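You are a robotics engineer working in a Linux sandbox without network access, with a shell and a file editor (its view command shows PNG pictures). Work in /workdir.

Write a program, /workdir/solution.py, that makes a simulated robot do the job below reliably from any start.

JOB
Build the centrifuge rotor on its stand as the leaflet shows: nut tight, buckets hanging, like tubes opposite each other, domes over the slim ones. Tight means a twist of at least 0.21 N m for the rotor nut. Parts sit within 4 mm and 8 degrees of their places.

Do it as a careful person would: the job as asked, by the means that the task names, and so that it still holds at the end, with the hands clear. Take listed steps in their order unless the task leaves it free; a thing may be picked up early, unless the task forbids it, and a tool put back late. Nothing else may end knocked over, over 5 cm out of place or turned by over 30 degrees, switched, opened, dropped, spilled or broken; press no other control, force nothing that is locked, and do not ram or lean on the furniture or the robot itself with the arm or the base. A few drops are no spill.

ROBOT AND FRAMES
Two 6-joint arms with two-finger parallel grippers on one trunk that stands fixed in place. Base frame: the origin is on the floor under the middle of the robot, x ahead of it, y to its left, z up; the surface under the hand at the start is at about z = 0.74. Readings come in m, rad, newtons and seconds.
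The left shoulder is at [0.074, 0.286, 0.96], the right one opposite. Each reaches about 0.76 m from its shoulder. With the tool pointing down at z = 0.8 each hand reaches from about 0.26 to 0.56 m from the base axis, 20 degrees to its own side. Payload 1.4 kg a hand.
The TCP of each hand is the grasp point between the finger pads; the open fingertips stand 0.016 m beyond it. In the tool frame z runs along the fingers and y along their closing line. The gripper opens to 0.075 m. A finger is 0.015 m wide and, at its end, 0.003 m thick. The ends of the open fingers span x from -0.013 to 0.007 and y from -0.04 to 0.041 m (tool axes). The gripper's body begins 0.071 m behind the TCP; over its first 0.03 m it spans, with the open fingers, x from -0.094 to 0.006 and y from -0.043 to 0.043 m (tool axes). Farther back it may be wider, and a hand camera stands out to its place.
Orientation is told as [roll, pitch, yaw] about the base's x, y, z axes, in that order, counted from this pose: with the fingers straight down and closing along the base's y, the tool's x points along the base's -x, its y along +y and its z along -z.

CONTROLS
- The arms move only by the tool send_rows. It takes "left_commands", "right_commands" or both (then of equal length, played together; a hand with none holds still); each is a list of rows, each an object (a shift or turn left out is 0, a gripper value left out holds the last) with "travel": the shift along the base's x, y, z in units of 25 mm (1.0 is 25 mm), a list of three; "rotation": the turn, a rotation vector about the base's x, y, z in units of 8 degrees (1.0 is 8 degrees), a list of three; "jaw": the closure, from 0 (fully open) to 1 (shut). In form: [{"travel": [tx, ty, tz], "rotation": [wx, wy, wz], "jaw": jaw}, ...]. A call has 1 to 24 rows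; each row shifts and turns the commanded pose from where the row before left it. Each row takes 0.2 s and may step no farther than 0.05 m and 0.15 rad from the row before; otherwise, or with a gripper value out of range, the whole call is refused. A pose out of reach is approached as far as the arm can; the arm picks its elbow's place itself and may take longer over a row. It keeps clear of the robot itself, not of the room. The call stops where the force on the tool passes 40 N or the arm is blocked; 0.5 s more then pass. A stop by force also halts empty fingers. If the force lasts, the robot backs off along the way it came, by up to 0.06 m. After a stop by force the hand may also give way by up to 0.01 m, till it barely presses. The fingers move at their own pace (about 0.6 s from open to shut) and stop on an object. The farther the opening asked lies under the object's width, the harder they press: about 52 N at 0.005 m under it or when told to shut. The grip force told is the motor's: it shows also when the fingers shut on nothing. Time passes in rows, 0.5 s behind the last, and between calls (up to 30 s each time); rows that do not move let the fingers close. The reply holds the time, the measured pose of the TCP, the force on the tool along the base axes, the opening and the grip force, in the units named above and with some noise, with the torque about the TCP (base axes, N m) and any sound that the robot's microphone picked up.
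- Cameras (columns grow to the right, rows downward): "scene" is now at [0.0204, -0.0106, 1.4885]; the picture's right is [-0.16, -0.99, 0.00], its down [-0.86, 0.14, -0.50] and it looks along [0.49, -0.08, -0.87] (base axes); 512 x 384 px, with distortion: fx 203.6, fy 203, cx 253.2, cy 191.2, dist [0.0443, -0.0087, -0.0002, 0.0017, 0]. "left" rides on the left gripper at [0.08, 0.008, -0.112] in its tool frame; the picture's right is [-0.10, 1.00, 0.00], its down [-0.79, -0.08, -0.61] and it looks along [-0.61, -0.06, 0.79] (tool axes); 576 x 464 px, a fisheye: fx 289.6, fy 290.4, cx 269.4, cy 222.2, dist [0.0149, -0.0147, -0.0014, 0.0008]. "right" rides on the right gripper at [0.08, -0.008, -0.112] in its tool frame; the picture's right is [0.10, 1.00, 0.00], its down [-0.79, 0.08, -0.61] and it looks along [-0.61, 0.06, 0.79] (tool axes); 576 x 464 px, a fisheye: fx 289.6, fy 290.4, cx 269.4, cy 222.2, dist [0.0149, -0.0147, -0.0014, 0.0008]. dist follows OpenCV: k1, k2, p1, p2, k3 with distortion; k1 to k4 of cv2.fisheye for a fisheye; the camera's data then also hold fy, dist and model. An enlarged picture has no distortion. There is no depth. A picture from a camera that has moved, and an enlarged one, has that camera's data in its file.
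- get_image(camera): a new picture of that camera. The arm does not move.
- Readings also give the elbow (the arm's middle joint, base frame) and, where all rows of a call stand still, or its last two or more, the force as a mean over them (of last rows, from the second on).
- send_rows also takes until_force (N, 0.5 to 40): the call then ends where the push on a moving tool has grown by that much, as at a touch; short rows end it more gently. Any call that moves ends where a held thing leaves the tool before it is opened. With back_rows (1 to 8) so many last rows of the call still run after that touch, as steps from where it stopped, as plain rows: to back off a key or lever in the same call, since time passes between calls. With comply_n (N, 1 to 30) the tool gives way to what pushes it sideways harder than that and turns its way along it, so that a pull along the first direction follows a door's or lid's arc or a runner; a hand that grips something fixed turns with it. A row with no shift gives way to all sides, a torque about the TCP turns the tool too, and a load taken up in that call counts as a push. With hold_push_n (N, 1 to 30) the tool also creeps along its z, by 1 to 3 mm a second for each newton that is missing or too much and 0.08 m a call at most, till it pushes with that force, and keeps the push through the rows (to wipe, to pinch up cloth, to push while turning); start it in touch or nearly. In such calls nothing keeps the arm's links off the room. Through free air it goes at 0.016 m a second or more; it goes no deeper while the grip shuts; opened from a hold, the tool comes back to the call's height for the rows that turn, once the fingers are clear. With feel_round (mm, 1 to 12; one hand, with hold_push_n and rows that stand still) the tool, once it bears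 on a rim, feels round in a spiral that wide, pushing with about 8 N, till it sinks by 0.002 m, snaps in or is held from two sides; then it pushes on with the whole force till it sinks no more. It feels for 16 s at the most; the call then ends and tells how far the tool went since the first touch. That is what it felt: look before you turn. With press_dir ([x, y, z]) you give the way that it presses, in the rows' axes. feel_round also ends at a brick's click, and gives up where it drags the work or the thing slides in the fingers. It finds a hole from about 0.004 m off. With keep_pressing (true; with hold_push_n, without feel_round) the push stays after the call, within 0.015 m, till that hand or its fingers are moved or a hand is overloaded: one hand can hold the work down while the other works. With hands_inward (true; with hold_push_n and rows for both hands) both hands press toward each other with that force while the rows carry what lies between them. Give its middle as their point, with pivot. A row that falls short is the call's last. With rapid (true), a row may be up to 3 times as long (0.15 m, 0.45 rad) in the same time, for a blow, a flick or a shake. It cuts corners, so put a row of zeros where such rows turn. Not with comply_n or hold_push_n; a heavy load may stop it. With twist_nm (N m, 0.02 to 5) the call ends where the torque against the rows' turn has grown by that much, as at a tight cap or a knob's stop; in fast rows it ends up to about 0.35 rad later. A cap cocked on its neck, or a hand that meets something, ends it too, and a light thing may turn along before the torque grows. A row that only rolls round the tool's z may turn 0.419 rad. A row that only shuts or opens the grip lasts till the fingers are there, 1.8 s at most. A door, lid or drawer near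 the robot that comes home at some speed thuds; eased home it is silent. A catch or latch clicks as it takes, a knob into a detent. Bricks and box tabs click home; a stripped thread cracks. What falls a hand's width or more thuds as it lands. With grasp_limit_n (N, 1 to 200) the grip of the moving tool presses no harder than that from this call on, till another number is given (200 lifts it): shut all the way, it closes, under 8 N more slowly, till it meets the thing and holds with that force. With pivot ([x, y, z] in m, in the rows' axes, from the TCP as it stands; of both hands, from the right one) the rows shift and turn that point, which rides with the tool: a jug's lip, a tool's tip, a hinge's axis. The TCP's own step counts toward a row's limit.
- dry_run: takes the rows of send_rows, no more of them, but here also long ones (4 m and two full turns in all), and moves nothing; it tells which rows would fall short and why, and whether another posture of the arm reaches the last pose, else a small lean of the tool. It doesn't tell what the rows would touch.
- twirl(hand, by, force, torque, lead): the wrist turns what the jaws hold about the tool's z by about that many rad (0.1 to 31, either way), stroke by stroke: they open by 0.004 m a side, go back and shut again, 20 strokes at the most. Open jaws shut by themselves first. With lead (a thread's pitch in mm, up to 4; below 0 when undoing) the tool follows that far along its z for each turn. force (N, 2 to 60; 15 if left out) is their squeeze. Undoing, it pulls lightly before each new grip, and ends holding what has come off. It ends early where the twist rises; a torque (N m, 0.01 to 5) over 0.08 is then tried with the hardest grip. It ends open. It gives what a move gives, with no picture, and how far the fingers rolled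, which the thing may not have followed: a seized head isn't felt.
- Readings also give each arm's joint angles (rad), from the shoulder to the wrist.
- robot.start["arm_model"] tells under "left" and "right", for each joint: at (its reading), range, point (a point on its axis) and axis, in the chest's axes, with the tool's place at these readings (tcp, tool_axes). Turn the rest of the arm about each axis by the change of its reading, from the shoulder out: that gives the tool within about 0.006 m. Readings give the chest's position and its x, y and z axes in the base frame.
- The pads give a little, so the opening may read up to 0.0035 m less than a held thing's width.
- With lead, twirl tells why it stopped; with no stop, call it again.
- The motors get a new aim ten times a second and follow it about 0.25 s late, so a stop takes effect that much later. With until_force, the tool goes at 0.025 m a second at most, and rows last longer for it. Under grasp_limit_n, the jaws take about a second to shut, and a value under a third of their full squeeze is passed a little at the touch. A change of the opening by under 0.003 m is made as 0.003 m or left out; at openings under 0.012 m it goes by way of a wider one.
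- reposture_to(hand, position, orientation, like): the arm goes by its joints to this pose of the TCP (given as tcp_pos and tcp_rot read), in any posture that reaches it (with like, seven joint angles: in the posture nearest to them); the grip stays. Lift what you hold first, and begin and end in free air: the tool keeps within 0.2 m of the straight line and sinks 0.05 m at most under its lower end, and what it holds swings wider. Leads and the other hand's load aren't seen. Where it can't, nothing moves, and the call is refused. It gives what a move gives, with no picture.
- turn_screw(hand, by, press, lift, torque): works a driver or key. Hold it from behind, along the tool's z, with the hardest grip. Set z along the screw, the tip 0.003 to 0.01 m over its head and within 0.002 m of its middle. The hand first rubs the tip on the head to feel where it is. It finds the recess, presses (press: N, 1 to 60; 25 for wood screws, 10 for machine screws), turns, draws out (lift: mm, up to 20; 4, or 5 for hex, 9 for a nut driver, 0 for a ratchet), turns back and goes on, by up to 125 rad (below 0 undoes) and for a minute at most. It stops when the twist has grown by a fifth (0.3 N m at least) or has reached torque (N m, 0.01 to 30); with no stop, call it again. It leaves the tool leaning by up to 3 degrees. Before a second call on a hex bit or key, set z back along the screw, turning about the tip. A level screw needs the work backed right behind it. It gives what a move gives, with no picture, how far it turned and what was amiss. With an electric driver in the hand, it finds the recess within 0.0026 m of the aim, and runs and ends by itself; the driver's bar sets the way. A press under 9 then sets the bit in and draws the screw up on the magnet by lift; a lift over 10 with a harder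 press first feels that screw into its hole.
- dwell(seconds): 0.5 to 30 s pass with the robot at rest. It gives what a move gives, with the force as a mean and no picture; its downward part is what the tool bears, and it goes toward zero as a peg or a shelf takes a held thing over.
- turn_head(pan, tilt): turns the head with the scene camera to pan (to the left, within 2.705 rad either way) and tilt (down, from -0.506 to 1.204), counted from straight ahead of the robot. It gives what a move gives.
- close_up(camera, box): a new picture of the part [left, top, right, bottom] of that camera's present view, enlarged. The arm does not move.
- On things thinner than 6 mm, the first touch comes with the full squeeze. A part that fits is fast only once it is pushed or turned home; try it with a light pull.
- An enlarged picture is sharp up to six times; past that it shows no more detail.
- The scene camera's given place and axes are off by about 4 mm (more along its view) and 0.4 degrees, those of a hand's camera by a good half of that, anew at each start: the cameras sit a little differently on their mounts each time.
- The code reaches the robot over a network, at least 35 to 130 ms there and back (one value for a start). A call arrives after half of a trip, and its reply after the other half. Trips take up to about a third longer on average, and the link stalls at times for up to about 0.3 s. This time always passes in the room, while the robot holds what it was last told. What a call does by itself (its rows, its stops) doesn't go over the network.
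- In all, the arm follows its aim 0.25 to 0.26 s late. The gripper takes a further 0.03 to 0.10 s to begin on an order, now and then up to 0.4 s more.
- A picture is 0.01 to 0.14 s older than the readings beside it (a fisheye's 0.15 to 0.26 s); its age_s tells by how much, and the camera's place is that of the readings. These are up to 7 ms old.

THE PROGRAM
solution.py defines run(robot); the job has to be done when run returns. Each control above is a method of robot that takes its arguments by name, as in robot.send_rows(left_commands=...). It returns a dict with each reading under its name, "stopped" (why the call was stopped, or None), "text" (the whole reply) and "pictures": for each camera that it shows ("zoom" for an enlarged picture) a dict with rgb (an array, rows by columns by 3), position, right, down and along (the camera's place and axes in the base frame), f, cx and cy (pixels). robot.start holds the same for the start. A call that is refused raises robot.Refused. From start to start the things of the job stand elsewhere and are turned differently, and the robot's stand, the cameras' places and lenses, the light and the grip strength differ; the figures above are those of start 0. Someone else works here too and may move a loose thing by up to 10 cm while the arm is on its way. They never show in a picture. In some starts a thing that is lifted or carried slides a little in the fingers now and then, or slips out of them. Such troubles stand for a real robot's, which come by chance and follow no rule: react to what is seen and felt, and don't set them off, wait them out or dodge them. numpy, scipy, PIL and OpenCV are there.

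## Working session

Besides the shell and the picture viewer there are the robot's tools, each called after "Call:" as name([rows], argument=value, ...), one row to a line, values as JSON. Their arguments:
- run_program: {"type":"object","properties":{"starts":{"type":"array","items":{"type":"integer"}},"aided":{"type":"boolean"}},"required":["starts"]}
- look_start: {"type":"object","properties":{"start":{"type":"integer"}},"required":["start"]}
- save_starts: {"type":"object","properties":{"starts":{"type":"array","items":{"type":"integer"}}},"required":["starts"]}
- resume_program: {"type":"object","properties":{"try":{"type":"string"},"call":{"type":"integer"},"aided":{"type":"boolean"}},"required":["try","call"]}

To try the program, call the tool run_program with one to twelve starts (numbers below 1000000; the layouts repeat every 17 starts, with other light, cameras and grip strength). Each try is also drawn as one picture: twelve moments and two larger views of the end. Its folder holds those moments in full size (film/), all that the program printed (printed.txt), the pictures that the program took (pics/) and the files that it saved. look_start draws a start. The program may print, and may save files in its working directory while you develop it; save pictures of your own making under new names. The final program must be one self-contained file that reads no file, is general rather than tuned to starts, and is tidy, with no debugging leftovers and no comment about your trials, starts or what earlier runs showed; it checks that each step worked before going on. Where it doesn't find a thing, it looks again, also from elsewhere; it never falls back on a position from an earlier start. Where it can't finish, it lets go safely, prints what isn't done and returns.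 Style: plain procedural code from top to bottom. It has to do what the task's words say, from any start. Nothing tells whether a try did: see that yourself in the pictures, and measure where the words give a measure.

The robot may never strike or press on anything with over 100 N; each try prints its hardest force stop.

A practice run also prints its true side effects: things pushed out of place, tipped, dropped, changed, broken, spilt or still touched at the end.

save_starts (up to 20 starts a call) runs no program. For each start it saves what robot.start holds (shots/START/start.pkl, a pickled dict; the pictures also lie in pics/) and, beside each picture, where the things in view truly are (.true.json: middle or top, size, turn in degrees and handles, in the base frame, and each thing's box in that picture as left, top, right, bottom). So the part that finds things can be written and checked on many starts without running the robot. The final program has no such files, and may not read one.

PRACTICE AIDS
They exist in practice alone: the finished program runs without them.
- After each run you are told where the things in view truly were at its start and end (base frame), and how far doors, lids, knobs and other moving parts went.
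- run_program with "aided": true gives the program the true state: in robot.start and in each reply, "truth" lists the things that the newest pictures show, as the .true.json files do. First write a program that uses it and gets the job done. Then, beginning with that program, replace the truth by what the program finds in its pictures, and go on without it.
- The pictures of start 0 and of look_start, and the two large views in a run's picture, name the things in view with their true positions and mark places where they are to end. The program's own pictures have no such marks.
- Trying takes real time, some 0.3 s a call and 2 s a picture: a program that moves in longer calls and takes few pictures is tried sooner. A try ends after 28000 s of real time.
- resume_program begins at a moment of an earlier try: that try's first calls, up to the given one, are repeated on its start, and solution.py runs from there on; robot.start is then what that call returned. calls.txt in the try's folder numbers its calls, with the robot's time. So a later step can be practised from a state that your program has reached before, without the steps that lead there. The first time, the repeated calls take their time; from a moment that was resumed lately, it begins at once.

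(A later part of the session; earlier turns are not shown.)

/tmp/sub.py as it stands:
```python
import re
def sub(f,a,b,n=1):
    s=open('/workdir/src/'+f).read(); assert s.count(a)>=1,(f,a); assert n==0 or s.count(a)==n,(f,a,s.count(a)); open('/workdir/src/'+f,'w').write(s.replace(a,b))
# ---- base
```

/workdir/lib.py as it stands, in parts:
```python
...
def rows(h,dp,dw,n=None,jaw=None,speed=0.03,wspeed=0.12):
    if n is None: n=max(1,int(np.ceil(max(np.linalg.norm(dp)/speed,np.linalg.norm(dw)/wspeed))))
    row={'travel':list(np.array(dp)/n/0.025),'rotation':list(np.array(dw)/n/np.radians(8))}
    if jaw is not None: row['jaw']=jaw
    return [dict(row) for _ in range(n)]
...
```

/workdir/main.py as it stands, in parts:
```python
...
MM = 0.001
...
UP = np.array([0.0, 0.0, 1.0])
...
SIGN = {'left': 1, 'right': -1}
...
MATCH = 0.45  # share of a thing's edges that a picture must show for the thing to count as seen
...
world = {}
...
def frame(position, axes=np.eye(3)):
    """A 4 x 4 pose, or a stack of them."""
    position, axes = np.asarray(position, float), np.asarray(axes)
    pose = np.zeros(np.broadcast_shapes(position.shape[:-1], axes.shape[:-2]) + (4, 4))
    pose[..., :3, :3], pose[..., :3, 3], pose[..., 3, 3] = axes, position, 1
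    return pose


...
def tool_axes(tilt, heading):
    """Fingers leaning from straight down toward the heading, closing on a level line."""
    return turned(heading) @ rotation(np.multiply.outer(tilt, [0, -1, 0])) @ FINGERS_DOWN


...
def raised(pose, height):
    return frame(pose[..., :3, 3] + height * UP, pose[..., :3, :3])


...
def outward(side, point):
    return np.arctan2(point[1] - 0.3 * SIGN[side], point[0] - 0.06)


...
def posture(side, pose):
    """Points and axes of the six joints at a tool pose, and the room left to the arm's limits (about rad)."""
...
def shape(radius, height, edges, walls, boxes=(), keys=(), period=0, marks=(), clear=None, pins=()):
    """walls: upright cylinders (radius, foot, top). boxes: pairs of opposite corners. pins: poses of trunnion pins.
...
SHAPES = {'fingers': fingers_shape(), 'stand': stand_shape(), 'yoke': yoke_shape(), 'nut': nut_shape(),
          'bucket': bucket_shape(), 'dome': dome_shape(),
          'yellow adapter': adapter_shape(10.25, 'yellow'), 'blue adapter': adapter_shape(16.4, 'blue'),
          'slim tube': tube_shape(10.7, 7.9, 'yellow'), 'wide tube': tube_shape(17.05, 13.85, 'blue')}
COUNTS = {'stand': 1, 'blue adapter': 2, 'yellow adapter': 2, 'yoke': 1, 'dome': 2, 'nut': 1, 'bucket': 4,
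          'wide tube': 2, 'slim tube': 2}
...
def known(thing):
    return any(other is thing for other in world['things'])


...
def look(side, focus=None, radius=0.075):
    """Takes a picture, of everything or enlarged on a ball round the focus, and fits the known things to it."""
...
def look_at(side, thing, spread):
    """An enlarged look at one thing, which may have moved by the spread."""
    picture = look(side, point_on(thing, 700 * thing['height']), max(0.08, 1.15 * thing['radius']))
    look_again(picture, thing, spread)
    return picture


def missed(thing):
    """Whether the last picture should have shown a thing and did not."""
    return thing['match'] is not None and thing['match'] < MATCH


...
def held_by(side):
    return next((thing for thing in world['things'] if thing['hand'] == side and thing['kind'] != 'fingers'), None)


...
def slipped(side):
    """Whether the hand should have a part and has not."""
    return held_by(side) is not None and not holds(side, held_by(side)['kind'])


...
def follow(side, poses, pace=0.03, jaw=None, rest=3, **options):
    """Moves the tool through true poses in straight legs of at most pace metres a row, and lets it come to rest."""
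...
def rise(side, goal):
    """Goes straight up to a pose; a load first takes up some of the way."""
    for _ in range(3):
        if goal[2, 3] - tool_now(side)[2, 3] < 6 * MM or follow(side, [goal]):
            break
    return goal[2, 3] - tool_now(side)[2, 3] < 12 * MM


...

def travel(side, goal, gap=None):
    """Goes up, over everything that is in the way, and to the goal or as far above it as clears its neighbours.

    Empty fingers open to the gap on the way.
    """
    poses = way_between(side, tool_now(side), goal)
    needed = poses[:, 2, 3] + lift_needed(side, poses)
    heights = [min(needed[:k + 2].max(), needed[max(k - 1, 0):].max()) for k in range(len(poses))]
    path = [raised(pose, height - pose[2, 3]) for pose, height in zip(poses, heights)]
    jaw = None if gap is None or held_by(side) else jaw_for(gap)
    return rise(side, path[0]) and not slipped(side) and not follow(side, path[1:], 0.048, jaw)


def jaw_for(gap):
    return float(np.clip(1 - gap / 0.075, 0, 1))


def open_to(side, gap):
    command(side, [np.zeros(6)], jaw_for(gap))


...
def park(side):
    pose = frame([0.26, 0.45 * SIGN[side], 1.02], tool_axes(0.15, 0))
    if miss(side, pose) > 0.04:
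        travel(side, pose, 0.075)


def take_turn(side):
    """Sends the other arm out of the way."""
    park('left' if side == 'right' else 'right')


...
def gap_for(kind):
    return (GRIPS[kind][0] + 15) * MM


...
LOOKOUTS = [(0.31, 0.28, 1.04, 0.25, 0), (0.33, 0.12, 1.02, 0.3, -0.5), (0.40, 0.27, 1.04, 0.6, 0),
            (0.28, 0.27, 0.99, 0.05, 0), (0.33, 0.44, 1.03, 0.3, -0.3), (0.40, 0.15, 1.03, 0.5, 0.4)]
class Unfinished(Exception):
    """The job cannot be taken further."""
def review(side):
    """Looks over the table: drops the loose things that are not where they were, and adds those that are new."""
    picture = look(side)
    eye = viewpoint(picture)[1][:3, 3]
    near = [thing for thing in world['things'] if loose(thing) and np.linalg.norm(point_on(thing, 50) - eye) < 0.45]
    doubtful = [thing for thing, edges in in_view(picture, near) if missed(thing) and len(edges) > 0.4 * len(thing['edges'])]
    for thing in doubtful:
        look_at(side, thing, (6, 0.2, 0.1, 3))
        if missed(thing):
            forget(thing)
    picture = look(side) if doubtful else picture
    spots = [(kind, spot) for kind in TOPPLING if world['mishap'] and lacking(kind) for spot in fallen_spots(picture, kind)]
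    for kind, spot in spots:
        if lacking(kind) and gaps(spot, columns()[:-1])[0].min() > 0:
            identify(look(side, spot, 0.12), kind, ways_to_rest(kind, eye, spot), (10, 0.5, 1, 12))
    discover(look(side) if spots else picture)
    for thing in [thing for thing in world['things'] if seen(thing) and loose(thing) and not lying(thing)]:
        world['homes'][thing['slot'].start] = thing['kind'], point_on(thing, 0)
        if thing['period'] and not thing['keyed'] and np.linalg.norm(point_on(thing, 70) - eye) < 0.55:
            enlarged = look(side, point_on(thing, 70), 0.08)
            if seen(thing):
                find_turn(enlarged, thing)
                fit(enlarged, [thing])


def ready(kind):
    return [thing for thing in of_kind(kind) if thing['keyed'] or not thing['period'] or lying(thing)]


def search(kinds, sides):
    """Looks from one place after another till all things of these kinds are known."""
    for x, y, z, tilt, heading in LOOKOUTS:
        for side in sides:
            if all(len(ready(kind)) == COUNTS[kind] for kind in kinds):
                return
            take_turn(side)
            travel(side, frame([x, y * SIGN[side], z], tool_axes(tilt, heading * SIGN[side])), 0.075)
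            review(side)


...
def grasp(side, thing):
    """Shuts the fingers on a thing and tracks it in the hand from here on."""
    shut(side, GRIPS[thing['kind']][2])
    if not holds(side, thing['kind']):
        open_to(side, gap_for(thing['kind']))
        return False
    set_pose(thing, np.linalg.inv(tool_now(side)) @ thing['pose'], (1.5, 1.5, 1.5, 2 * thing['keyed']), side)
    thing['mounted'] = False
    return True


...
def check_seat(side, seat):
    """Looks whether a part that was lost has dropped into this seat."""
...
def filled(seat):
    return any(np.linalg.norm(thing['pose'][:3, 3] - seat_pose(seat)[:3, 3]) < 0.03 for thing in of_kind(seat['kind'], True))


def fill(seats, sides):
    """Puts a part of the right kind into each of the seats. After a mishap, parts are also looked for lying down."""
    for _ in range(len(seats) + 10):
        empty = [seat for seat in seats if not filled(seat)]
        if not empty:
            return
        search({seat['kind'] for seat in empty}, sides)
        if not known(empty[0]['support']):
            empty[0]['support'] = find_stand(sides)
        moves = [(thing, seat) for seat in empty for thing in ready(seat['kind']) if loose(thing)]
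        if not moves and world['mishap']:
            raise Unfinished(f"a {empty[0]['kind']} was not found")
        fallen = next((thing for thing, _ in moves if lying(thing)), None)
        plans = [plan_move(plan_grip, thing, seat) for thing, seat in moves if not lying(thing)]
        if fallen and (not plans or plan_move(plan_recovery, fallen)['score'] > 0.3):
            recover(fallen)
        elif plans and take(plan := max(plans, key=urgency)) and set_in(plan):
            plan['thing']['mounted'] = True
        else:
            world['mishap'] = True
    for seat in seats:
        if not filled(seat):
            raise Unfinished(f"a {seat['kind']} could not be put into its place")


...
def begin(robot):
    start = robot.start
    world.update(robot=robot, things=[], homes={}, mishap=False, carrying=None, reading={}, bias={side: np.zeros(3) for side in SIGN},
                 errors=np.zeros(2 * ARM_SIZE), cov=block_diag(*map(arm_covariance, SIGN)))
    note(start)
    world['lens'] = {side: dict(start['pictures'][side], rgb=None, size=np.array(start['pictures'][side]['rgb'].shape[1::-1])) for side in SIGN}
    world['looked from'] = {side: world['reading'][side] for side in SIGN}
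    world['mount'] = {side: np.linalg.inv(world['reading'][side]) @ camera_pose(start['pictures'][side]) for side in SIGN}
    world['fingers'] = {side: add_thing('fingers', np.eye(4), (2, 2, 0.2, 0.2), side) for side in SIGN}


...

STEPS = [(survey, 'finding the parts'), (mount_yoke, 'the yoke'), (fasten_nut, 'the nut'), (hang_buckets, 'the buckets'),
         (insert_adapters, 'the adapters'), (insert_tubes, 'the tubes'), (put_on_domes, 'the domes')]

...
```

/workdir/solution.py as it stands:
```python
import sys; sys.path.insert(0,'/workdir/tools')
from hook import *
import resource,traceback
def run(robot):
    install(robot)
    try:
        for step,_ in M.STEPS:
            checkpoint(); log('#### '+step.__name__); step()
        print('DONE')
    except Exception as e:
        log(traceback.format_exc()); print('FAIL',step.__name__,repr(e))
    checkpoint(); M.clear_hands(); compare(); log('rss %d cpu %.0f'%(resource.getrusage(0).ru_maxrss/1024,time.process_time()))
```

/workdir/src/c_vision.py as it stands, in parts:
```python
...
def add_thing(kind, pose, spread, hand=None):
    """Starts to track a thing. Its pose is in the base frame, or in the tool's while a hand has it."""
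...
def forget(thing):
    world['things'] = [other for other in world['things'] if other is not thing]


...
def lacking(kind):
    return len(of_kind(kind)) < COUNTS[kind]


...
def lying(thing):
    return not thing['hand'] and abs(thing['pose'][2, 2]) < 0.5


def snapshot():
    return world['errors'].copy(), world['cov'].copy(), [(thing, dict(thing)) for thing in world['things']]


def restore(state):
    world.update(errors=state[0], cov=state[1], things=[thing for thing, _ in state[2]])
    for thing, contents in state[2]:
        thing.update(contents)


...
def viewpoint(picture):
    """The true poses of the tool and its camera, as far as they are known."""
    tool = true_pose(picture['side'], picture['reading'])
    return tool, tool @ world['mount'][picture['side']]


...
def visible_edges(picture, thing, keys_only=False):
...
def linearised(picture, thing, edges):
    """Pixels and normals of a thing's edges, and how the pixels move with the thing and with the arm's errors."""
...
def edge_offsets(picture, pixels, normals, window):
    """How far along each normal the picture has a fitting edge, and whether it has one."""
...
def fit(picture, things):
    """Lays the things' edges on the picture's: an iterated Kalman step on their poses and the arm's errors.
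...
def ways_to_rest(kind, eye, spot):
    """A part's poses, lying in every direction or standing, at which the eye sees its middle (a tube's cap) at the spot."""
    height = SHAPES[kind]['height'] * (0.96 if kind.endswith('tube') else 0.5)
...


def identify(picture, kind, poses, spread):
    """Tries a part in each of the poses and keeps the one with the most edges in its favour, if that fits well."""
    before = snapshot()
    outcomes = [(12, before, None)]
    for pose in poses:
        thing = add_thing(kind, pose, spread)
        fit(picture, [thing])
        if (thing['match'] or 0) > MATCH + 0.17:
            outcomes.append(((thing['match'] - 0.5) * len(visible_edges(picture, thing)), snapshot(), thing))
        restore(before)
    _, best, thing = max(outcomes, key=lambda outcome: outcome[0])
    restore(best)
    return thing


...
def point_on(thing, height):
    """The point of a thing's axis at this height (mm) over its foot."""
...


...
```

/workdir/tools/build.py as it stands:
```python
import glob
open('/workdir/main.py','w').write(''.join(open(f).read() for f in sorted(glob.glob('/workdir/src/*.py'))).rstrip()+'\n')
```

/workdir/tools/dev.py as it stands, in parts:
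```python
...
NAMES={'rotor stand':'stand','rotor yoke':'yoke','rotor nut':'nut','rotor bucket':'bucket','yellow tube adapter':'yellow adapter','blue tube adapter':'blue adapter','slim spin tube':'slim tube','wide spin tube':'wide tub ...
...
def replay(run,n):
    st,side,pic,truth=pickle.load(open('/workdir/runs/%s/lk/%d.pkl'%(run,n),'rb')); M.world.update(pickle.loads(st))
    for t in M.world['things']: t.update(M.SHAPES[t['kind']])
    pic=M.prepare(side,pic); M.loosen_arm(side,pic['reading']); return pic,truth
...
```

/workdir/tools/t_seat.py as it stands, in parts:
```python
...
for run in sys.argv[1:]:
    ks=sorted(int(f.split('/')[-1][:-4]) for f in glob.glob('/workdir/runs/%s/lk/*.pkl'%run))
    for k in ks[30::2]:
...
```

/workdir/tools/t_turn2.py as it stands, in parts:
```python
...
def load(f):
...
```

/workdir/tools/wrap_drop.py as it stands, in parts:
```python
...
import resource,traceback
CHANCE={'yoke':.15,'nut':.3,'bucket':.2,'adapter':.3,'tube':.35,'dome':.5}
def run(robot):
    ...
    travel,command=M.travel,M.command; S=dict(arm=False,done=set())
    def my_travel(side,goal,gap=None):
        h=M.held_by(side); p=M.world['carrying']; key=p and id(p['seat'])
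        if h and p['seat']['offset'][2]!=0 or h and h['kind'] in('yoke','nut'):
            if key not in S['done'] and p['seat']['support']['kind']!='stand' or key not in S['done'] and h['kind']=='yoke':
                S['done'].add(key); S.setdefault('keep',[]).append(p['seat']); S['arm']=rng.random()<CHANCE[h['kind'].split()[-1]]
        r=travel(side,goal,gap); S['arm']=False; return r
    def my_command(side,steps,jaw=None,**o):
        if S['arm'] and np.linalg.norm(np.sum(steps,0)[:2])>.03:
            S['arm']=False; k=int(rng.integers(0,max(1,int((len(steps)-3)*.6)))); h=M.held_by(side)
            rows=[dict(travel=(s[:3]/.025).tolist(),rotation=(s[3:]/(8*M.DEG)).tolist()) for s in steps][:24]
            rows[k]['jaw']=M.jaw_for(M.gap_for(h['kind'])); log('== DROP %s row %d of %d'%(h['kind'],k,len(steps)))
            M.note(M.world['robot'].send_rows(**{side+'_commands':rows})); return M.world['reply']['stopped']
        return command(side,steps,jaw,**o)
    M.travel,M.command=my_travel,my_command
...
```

View /workdir/view/a.png

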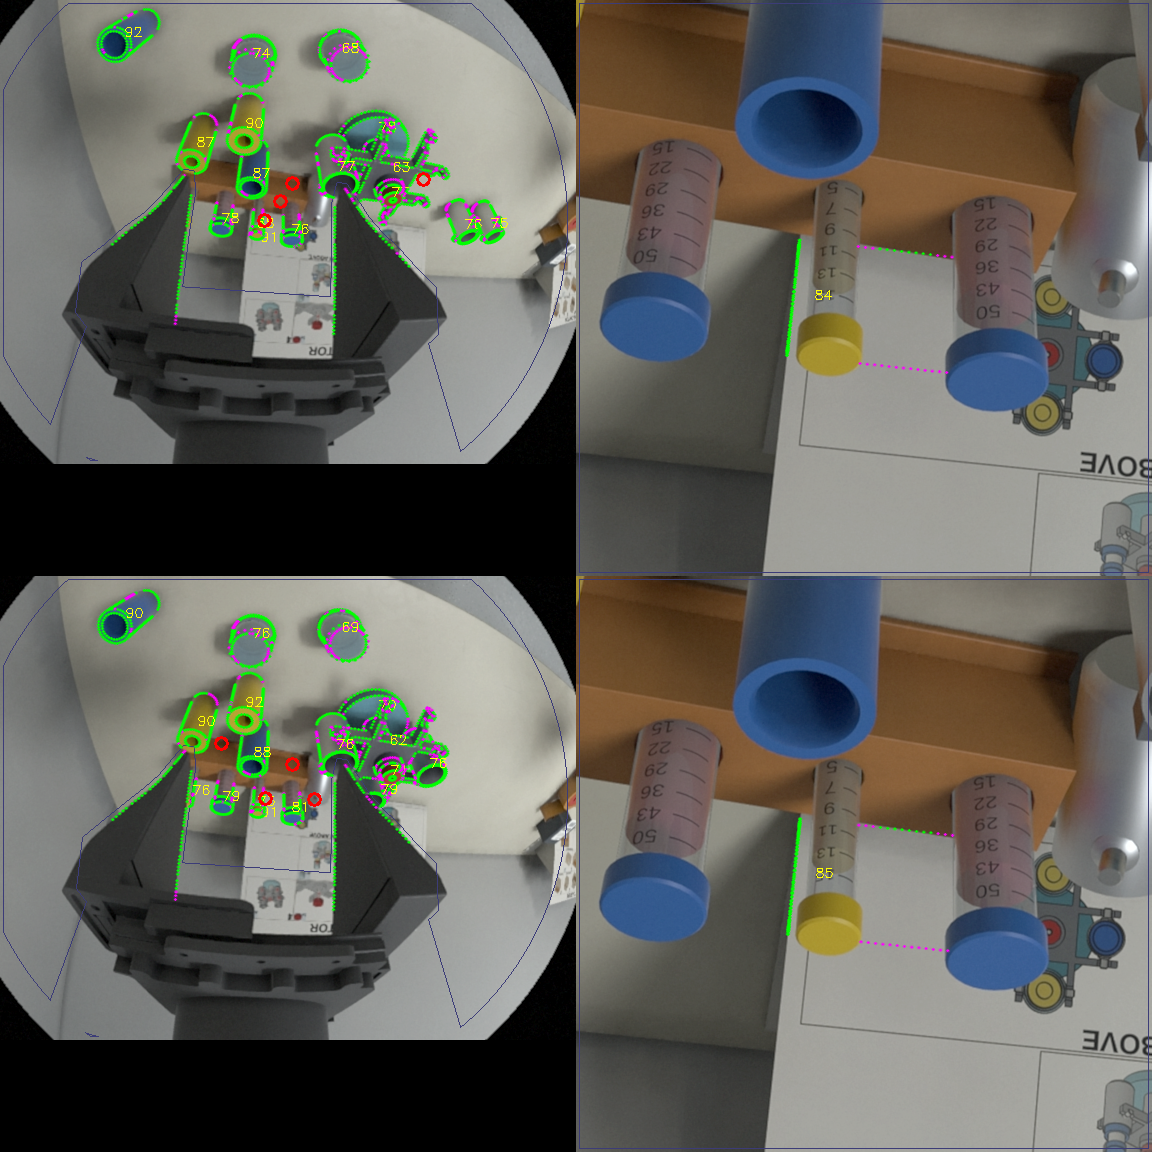

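```bash
cd /workdir && cat > /tmp/e2.py <<'E'
exec(open('/tmp/sub.py').read().split('# ---- base')[0])
sub('c_vision.py','''def identify(picture, kind, poses, spread):
    """Tries a part in each of the poses and keeps the one with the most edges in its favour, if that fits well."""
    before = snapshot()
    outcomes = [(12, before, None)]
    for pose in poses:
        thing = add_thing(kind, pose, spread)
        fit(picture, [thing])
        if (thing['match'] or 0) > MATCH + 0.17:
            outcomes.append(((thing['match'] - 0.5) * len(visible_edges(picture, thing)), snapshot(), thing))
        restore(before)
''','''def evidence(picture, thing):
    """How many more places on a thing's outline show an edge than show none; edges that overlap count once."""
    pixels, normals, own, _ = linearised(picture, thing, visible_edges(picture, thing))
    per_mm = np.median(np.linalg.norm(own[:, 0, :3], axis=1)) * MM
    found = edge_offsets(picture, pixels, normals, 1.5 * max(1, 0.35 * per_mm))[1]
    places = np.unique(pixels // (4 * per_mm), axis=0, return_inverse=True)[1].ravel()
    return (2 * np.bincount(places, found) / np.bincount(places) - 1).sum()


def identify(picture, kind, poses, spread):
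    """Tries a part in each of the poses and keeps the one with the most evidence, if that fits well."""
    before = snapshot()
    outcomes = [(18, before, None)]
    for pose in poses:
        thing = add_thing(kind, pose, spread)
        fit(picture, [thing])
        if (thing['match'] or 0) > MATCH + 0.15:
            outcomes.append((evidence(picture, thing), snapshot(), thing))
        restore(before)
''')
E
python /tmp/e2.py && python tools/build.py && cd tools && cat > t_id2.py <<'E'
"""identify on recorded enlarged pictures: evidence of true and false fits"""
from dev import *
import glob
cv2.setNumThreads(1)
for run in sys.argv[1:]:
    ks=sorted(int(f.split('/')[-1][:-4]) for f in glob.glob('/workdir/runs/%s/lk/*.pkl'%run)); done={}
    for a,k in zip(ks,ks[1:]):
        if k!=a+1: continue
        st,side,p,truth=pickle.load(open('/workdir/runs/%s/lk/%d.pkl'%(run,k),'rb'))
        if 'dist' in p: continue
        pic,truth=replay(run,k)
        for t in list(M.world['things']):
            if M.lying(t): M.forget(t)
        kinds=[kk for kk in M.TOPPLING if M.lacking(kk)]
        if not kinds or len(M.world['things'])<14 or M.held_by(side): continue
        cam=M.viewpoint(pic)[1]; eye=cam[:3,3]
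        if eye[2]<1.05: continue
        h,w=pic['rgb'].shape[:2]; ray=cam[:3,:3]@np.array([(w/2-pic['cx'])/pic['f'],(h/2-pic['cy'])/pic['f'],1])
        for kind in kinds:
            spot=eye+ray*(M.TABLE+M.SHAPES[kind]['radius']-eye[2])/ray[2]
            key=(kind,side,tuple((spot[:2]/.03).round()),tuple((eye/.05).round()))
            if key in done: continue
            done[key]=1
            tr=[q for q in truth if NAMES.get(q['name'])==kind and q['tilt']>30]
            d=min([np.linalg.norm(np.subtract(q['centre'],spot)[:2]) for q in tr],default=9)
            M.fit(pic,M.world['things']); before=M.snapshot(); best=(-99,0,0,None,0)
            for pose in M.ways_to_rest(kind,eye,spot):
                t=M.add_thing(kind,pose,(10,.5,1,12)); M.fit(pic,[t])
                if (t['match'] or 0)>.5: best=max(best,(M.evidence(pic,t),t['match'],(t['match']-.5)*len(M.visible_edges(pic,t)),M.point_on(t,500*t['height']).tolist(),M.lying(t)))
                M.restore(before); before=M.snapshot()
            e=min([np.linalg.norm(np.subtract(q['centre'],best[3])[:2]) for q in truth if NAMES.get(q['name'])==kind],default=9) if best[3] else 9
            if best[3] or d<.08: print(run,k,side[0],kind,'spot off %.0f'%(d*1e3),'TRUE ' if e<.03 else 'false','ev %.0f m %.2f old %.0f lying %d'%(*best[:3],best[4]),np.array(best[3] or [0]),flush=True)
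E
(python t_id2.py 027_start103 026_start0 026_start11 026_start13 027_start101 > /tmp/o1.txt 2>&1 &  python t_id2.py 026_start2 026_start3 026_start5 026_start6 026_start9 025_start4 > /tmp/o2.txt 2>&1; wait); cat /tmp/o1.txt /tmp/o2.txt
```

```text
027_start103 11 l bucket spot off 9000 false ev 73 m 0.91 old 72 lying 0 [0.6  0.15 0.78]
027_start103 12 l bucket spot off 9000 false ev 73 m 0.94 old 77 lying 0 [0.59 0.24 0.78]
027_start103 15 l bucket spot off 9000 TRUE  ev 71 m 0.87 old 64 lying 0 [0.58 0.05 0.78]
027_start103 280 r bucket spot off 134 false ev 12 m 0.85 old 48 lying 1 [ 0.68 -0.25  0.76]
026_start0 10 l bucket spot off 9000 TRUE  ev 72 m 0.91 old 71 lying 0 [0.59 0.17 0.78]
026_start0 13 l bucket spot off 9000 TRUE  ev 62 m 0.86 old 64 lying 0 [0.64 0.26 0.78]
026_start0 211 l bucket spot off 589 false ev 4 m 0.65 old 28 lying 1 [ 0.2  -0.03  0.77]
026_start0 372 r bucket spot off 331 false ev -37 m 0.64 old 26 lying 1 [0.2  0.05 0.76]
026_start0 377 l bucket spot off 63 false ev -99 m 0.00 old 0 lying 0 [0]
026_start0 1089 r bucket spot off 296 false ev -36 m 0.60 old 19 lying 1 [ 0.28 -0.04  0.77]
026_start11 13 l bucket spot off 9000 TRUE  ev 67 m 0.90 old 70 lying 0 [0.59 0.18 0.78]
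026_start11 14 l bucket spot off 9000 TRUE  ev 77 m 0.91 old 72 lying 0 [0.61 0.26 0.78]
026_start11 110 l bucket spot off 356 false ev 18 m 0.55 old 6 lying 1 [0.2  0.03 0.76]
026_start11 241 l bucket spot off 335 false ev 29 m 0.56 old 7 lying 1 [0.19 0.02 0.76]
026_start11 277 l bucket spot off 340 false ev 19 m 0.59 old 11 lying 1 [0.19 0.02 0.77]
026_start11 349 l blue adapter spot off 9000 false ev 8 m 0.57 old 7 lying 1 [ 0.19 -0.01  0.76]
026_start11 355 r blue adapter spot off 9000 TRUE  ev -11 m 0.55 old 7 lying 1 [ 0.47 -0.22  0.76]
026_start11 431 r yellow adapter spot off 9000 TRUE  ev 80 m 0.98 old 58 lying 0 [ 0.43 -0.36  0.79]
026_start11 568 r slim tube spot off 41 TRUE  ev 54 m 0.81 old 30 lying 1 [ 0.44 -0.18  0.75]
026_start13 9 r bucket spot off 9000 TRUE  ev 60 m 0.88 old 67 lying 0 [0.53 0.1  0.78]
026_start13 13 l bucket spot off 9000 TRUE  ev 71 m 0.95 old 77 lying 0 [0.58 0.27 0.78]
026_start13 14 l bucket spot off 9000 TRUE  ev 65 m 0.91 old 71 lying 0 [0.58 0.34 0.78]
026_start13 113 l bucket spot off 483 false ev -5 m 0.54 old 6 lying 1 [0.19 0.03 0.77]
026_start13 131 l bucket spot off 390 false ev -10 m 0.52 old 3 lying 1 [0.19 0.02 0.77]
026_start13 187 l bucket spot off 127 TRUE  ev 71 m 0.93 old 69 lying 0 [0.52 0.08 0.78]
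026_start13 501 l bucket spot off 364 false ev -11 m 0.50 old 1 lying 1 [0.19 0.01 0.77]
026_start13 1011 r blue adapter spot off 363 false ev -12 m 0.54 old 6 lying 1 [ 0.15 -0.56  0.76]
026_start13 1011 r bucket spot off 807 false ev -9 m 0.67 old 32 lying 1 [ 0.15 -0.56  0.77]
026_start13 1012 r blue adapter spot off 359 false ev -3 m 0.50 old 0 lying 1 [ 0.15 -0.56  0.76]
026_start13 1012 r bucket spot off 803 false ev -0 m 0.69 old 35 lying 1 [ 0.15 -0.55  0.77]
026_start13 1020 r blue adapter spot off 19 TRUE  ev 21 m 0.67 old 15 lying 1 [ 0.5  -0.39  0.76]
026_start13 1604 r bucket spot off 375 false ev 7 m 0.57 old 13 lying 1 [ 0.33 -0.16  0.76]
026_start13 1604 r wide tube spot off 43 false ev -99 m 0.00 old 0 lying 0 [0]
026_start13 1606 r wide tube spot off 74 TRUE  ev 30 m 0.52 old 2 lying 1 [ 0.36 -0.17  0.76]
026_start13 1665 r wide tube spot off 34 false ev -99 m 0.00 old 0 lying 0 [0]
027_start101 12 l bucket spot off 9000 TRUE  ev 75 m 0.94 old 76 lying 0 [0.6  0.25 0.78]
027_start101 13 l bucket spot off 9000 TRUE  ev 57 m 0.90 old 50 lying 0 [0.6  0.35 0.78]
027_start101 14 l bucket spot off 9000 TRUE  ev 69 m 0.91 old 72 lying 0 [0.6  0.18 0.78]
027_start101 291 l bucket spot off 9000 TRUE  ev 63 m 0.81 old 54 lying 0 [0.59 0.19 0.78]
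026_start2 13 l bucket spot off 9000 TRUE  ev 75 m 0.98 old 83 lying 0 [0.51 0.35 0.78]
026_start2 14 l bucket spot off 9000 TRUE  ev 76 m 0.93 old 75 lying 0 [0.58 0.17 0.78]
026_start2 15 l bucket spot off 9000 TRUE  ev 71 m 0.94 old 77 lying 0 [0.62 0.26 0.78]
026_start2 497 r bucket spot off 499 false ev -31 m 0.60 old 18 lying 1 [ 0.28 -0.05  0.77]
026_start2 499 r bucket spot off 476 false ev -28 m 0.65 old 29 lying 1 [0.2  0.04 0.76]
026_start2 700 r bucket spot off 582 false ev -22 m 0.69 old 30 lying 1 [ 0.28 -0.14  0.76]
026_start2 751 r slim tube spot off 64 TRUE  ev 28 m 0.81 old 19 lying 1 [ 0.43 -0.28  0.75]
026_start2 858 r slim tube spot off 65 TRUE  ev 30 m 0.86 old 22 lying 1 [ 0.43 -0.29  0.75]
026_start2 1090 r slim tube spot off 24 false ev -99 m 0.00 old 0 lying 0 [0]
026_start2 1423 r dome spot off 9000 TRUE  ev 66 m 0.79 old 43 lying 0 [ 0.41 -0.28  0.77]
026_start3 12 l bucket spot off 9000 TRUE  ev 78 m 0.95 old 78 lying 0 [0.58 0.33 0.78]
026_start3 13 l bucket spot off 9000 TRUE  ev 73 m 0.92 old 73 lying 0 [0.55 0.19 0.78]
026_start3 207 l bucket spot off 384 false ev 3 m 0.52 old 2 lying 1 [ 0.19 -0.    0.76]
026_start3 209 l bucket spot off 43 false ev -99 m 0.00 old 0 lying 0 [0]
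026_start3 727 r dome spot off 27 TRUE  ev 70 m 0.74 old 37 lying 1 [ 0.43 -0.21  0.77]
026_start5 13 l bucket spot off 9000 TRUE  ev 79 m 0.93 old 75 lying 0 [0.55 0.17 0.78]
026_start5 167 r bucket spot off 9000 false ev -18 m 0.50 old 1 lying 1 [ 0.19 -0.02  0.77]
026_start5 229 l bucket spot off 9000 TRUE  ev 74 m 0.94 old 69 lying 0 [0.54 0.17 0.78]
026_start5 290 l bucket spot off 9000 false ev 6 m 0.52 old 2 lying 1 [0.19 0.02 0.76]
026_start5 410 r yellow adapter spot off 9000 TRUE  ev 79 m 0.98 old 59 lying 0 [ 0.43 -0.28  0.79]
026_start5 410 r bucket spot off 9000 false ev 4 m 0.54 old 3 lying 1 [ 0.45 -0.26  0.77]
026_start5 454 r yellow adapter spot off 42 TRUE  ev 81 m 0.92 old 53 lying 1 [ 0.38 -0.31  0.76]
026_start5 1354 r bucket spot off 9000 false ev -25 m 0.63 old 24 lying 1 [ 0.28 -0.05  0.76]
026_start6 13 l bucket spot off 9000 TRUE  ev 73 m 0.95 old 78 lying 0 [0.59 0.22 0.78]
026_start6 14 l bucket spot off 9000 TRUE  ev 70 m 0.93 old 73 lying 0 [0.51 0.32 0.78]
026_start6 15 l bucket spot off 9000 false ev 9 m 0.61 old 4 lying 1 [0.59 0.13 0.76]
026_start6 172 r bucket spot off 382 false ev -12 m 0.51 old 2 lying 1 [ 0.2  -0.02  0.77]
026_start6 734 r bucket spot off 329 false ev -28 m 0.60 old 19 lying 1 [ 0.28 -0.06  0.76]
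026_start6 947 r wide tube spot off 43 TRUE  ev 65 m 0.89 old 48 lying 1 [ 0.38 -0.43  0.76]
026_start9 12 l bucket spot off 9000 TRUE  ev 77 m 0.97 old 82 lying 0 [0.54 0.33 0.78]
026_start9 13 l bucket spot off 9000 TRUE  ev 76 m 0.92 old 73 lying 0 [0.59 0.17 0.78]
026_start9 16 l bucket spot off 9000 false ev 11 m 0.80 old 7 lying 1 [0.69 0.28 0.76]
025_start4 529 r yellow adapter spot off 29 TRUE  ev 59 m 0.85 old 33 lying 1 [ 0.39 -0.23  0.76]
```

```bash
cd /workdir && cat > /tmp/e3.py <<'E'
exec(open('/tmp/sub.py').read().split('# ---- base')[0])
sub('c_vision.py','''    outcomes = [(18, before, None)]''','''    outcomes = [(20, before, None)]''')
sub('c_vision.py','''        if (thing['match'] or 0) > MATCH + 0.15:
            outcomes''','''        if (thing['match'] or 0) > MATCH + 0.05:
            outcomes''')
sub('d_motion.py','''    jaw = None if gap is None or held_by(side) else jaw_for(gap)
    return rise(side, path[0]) and not slipped(side) and not follow(side, path[1:], 0.048, jaw)
''','''    pace, jaw = (0.025, None) if held_by(side) else (0.048, jaw_for(gap))
    return rise(side, path[0]) and not slipped(side) and not follow(side, path[1:], pace, jaw)
''')
sub('d_motion.py','''def travel(side, goal, gap=None):''','''def travel(side, goal, gap=0.075):''')
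sub('d_motion.py','''    Empty fingers open to the gap on the way.
''','''    Empty fingers open to the gap on the way; a load is carried gently.
''')
sub('d_motion.py','travel(side, pose, 0.075)','travel(side, pose)')
sub('f_steps.py','''    picture = look(side)
    eye = viewpoint(picture)[1][:3, 3]
    near =''','''    for seat in world['seats']:
        if world['mishap'] and lacking(seat['kind']) and not filled(seat):
            check_seat(side, seat)
    picture = look(side)
    eye = viewpoint(picture)[1][:3, 3]
    near =''')
sub('f_steps.py','''def search(kinds, sides):
    """Looks from one place after another till all things of these kinds are known."""
    for x, y, z, tilt, heading in LOOKOUTS:
        for side in sides:
            if all(len(ready(kind)) == COUNTS[kind] for kind in kinds):
                return
            take_turn(side)
            travel(side, frame([x, y * SIGN[side], z], tool_axes(tilt, heading * SIGN[side])), 0.075)
            review(side)
''','''def go_to_lookout(side, x, y, z, tilt, heading):
    take_turn(side)
    travel(side, frame([x, y * SIGN[side], z], tool_axes(tilt, heading * SIGN[side])))


def search(kinds, sides):
    """Looks from one place after another till all things of these kinds are known."""
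    for lookout in LOOKOUTS:
        for side in sides:
            if all(len(ready(kind)) == COUNTS[kind] for kind in kinds):
                return
            go_to_lookout(side, *lookout)
            review(side)
''')
sub('f_steps.py','''    take_turn(side)
    travel(side, frame(near_end + 0.08 * UP, tool_axes(0.4, outward(side, middle) + 0.7 * slant)), 0.075)
''','''    views = [frame(near_end + 0.08 * UP, tool_axes(tilt, outward(side, middle) + share * slant)) for tilt in (0.4, 0.7, 1) for share in (0.7, 0.3)]
    take_turn(side)
    travel(side, max(views, key=lambda view: min(posture(side, raised(view, 0.05))[2], 0.2)))
''')
sub('f_steps.py','''            open_to(side, gap_for(thing['kind']))
            forget(thing)
            return False
''','''            open_to(side, gap_for(thing['kind']))
            forget(thing)
            world['mishap'] = True
            return False
''')
sub('f_steps.py','''    for _ in range(len(seats) + 10):
        empty = [seat for seat in seats if not filled(seat)]
        if not empty:
            return
        search({seat['kind'] for seat in empty}, sides)
        if not known''','''    world['seats'] = seats
    for _ in range(len(seats) + 10):
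        search({seat['kind'] for seat in seats if not filled(seat)}, sides)
        empty = [seat for seat in seats if not filled(seat)]
        if not empty:
            return
        if not known''')
sub('z_run.py',"things=[], homes={}, mishap=False,","things=[], homes={}, seats=[], mishap=False,")
sub('z_run.py','''STEPS = [''','''def inspect():
    """Looks once more at each part of the rotor that the domes do not cover."""
    go_to_lookout('right', *LOOKOUTS[1])
    for thing in [thing for thing in world['things'] if thing['mounted']]:
        look_at('right', thing, (1.5, 1.5, 1.5, 1))
        if missed(thing):
            raise Unfinished(f"a {thing['kind']} is not seen in its place any more")


STEPS = [''')
sub('z_run.py',"(put_on_domes, 'the domes')]","(put_on_domes, 'the domes'), (inspect, 'the last check')]")
E
python /tmp/e3.py && python tools/build.py && sed -i 's/def my_travel(side,goal,gap=None)/def my_travel(side,goal,gap=.075)/' tools/wrap_drop.py && grep -n "travel(" src/*.py && python -m pyflakes main.py 2>&1 | head
```

```text
src/d_motion.py:128:def travel(side, goal, gap=0.075):
src/d_motion.py:156:        travel(side, pose)
src/f_steps.py:46:    travel(side, frame([x, y * SIGN[side], z], tool_axes(tilt, heading * SIGN[side])))
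src/f_steps.py:102:    arrived = travel(side, raised(resting_pose(thing) @ grip, (depth + 45) * MM), gap)
src/f_steps.py:229:    travel(plan['side'], carry_pose(plan, plan['seat']['entry'] + 25))
src/f_steps.py:240:        arrived = travel(side, carry_pose(plan, seat['entry'] + 25))
src/f_steps.py:266:    travel(side, max(views, key=lambda view: min(posture(side, raised(view, 0.05))[2], 0.2)))
src/f_steps.py:398:    travel(side, raised(grip_pose('nut', point_on(nut, 0), tilt, middle), 0.05), gap_for('nut'))
python3.13: No module named pyflakes
```

```bash
cd /workdir && sed -i 's/def inspect()/def check_rotor()/; s/(inspect, /(check_rotor, /' src/z_run.py && python tools/build.py && python - <<'E'
s=open('/workdir/tools/wrap_drop.py').read()
s=s.replace("k=int(rng.integers(0,max(1,int((len(steps)-3)*.6))))","k=int(rng.integers(0,min(24,max(1,int((len(steps)-3)*.9)))))")
s=s.replace("rows[k]['jaw']=M.jaw_for(M.gap_for(h['kind']));","rows[k]['jaw']=M.jaw_for(M.gap_for(h['kind'])); rows=rows[:k+3];")
s=s.replace("return M.world['reply']['stopped']\n","return M.world['reply']['stopped'] or 'dropped'\n")
s=s.replace("CHANCE={'yoke':.15,'nut':.3,'bucket':.2,'adapter':.3,'tube':.35,'dome':.5}","CHANCE={'yoke':.15,'nut':.2,'bucket':.2,'adapter':.25,'tube':.3,'dome':.4}")
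open('/workdir/tools/wrap_drop.py','w').write(s)
E
cp tools/wrap_drop.py solution.py
```

```text
(no output)
```

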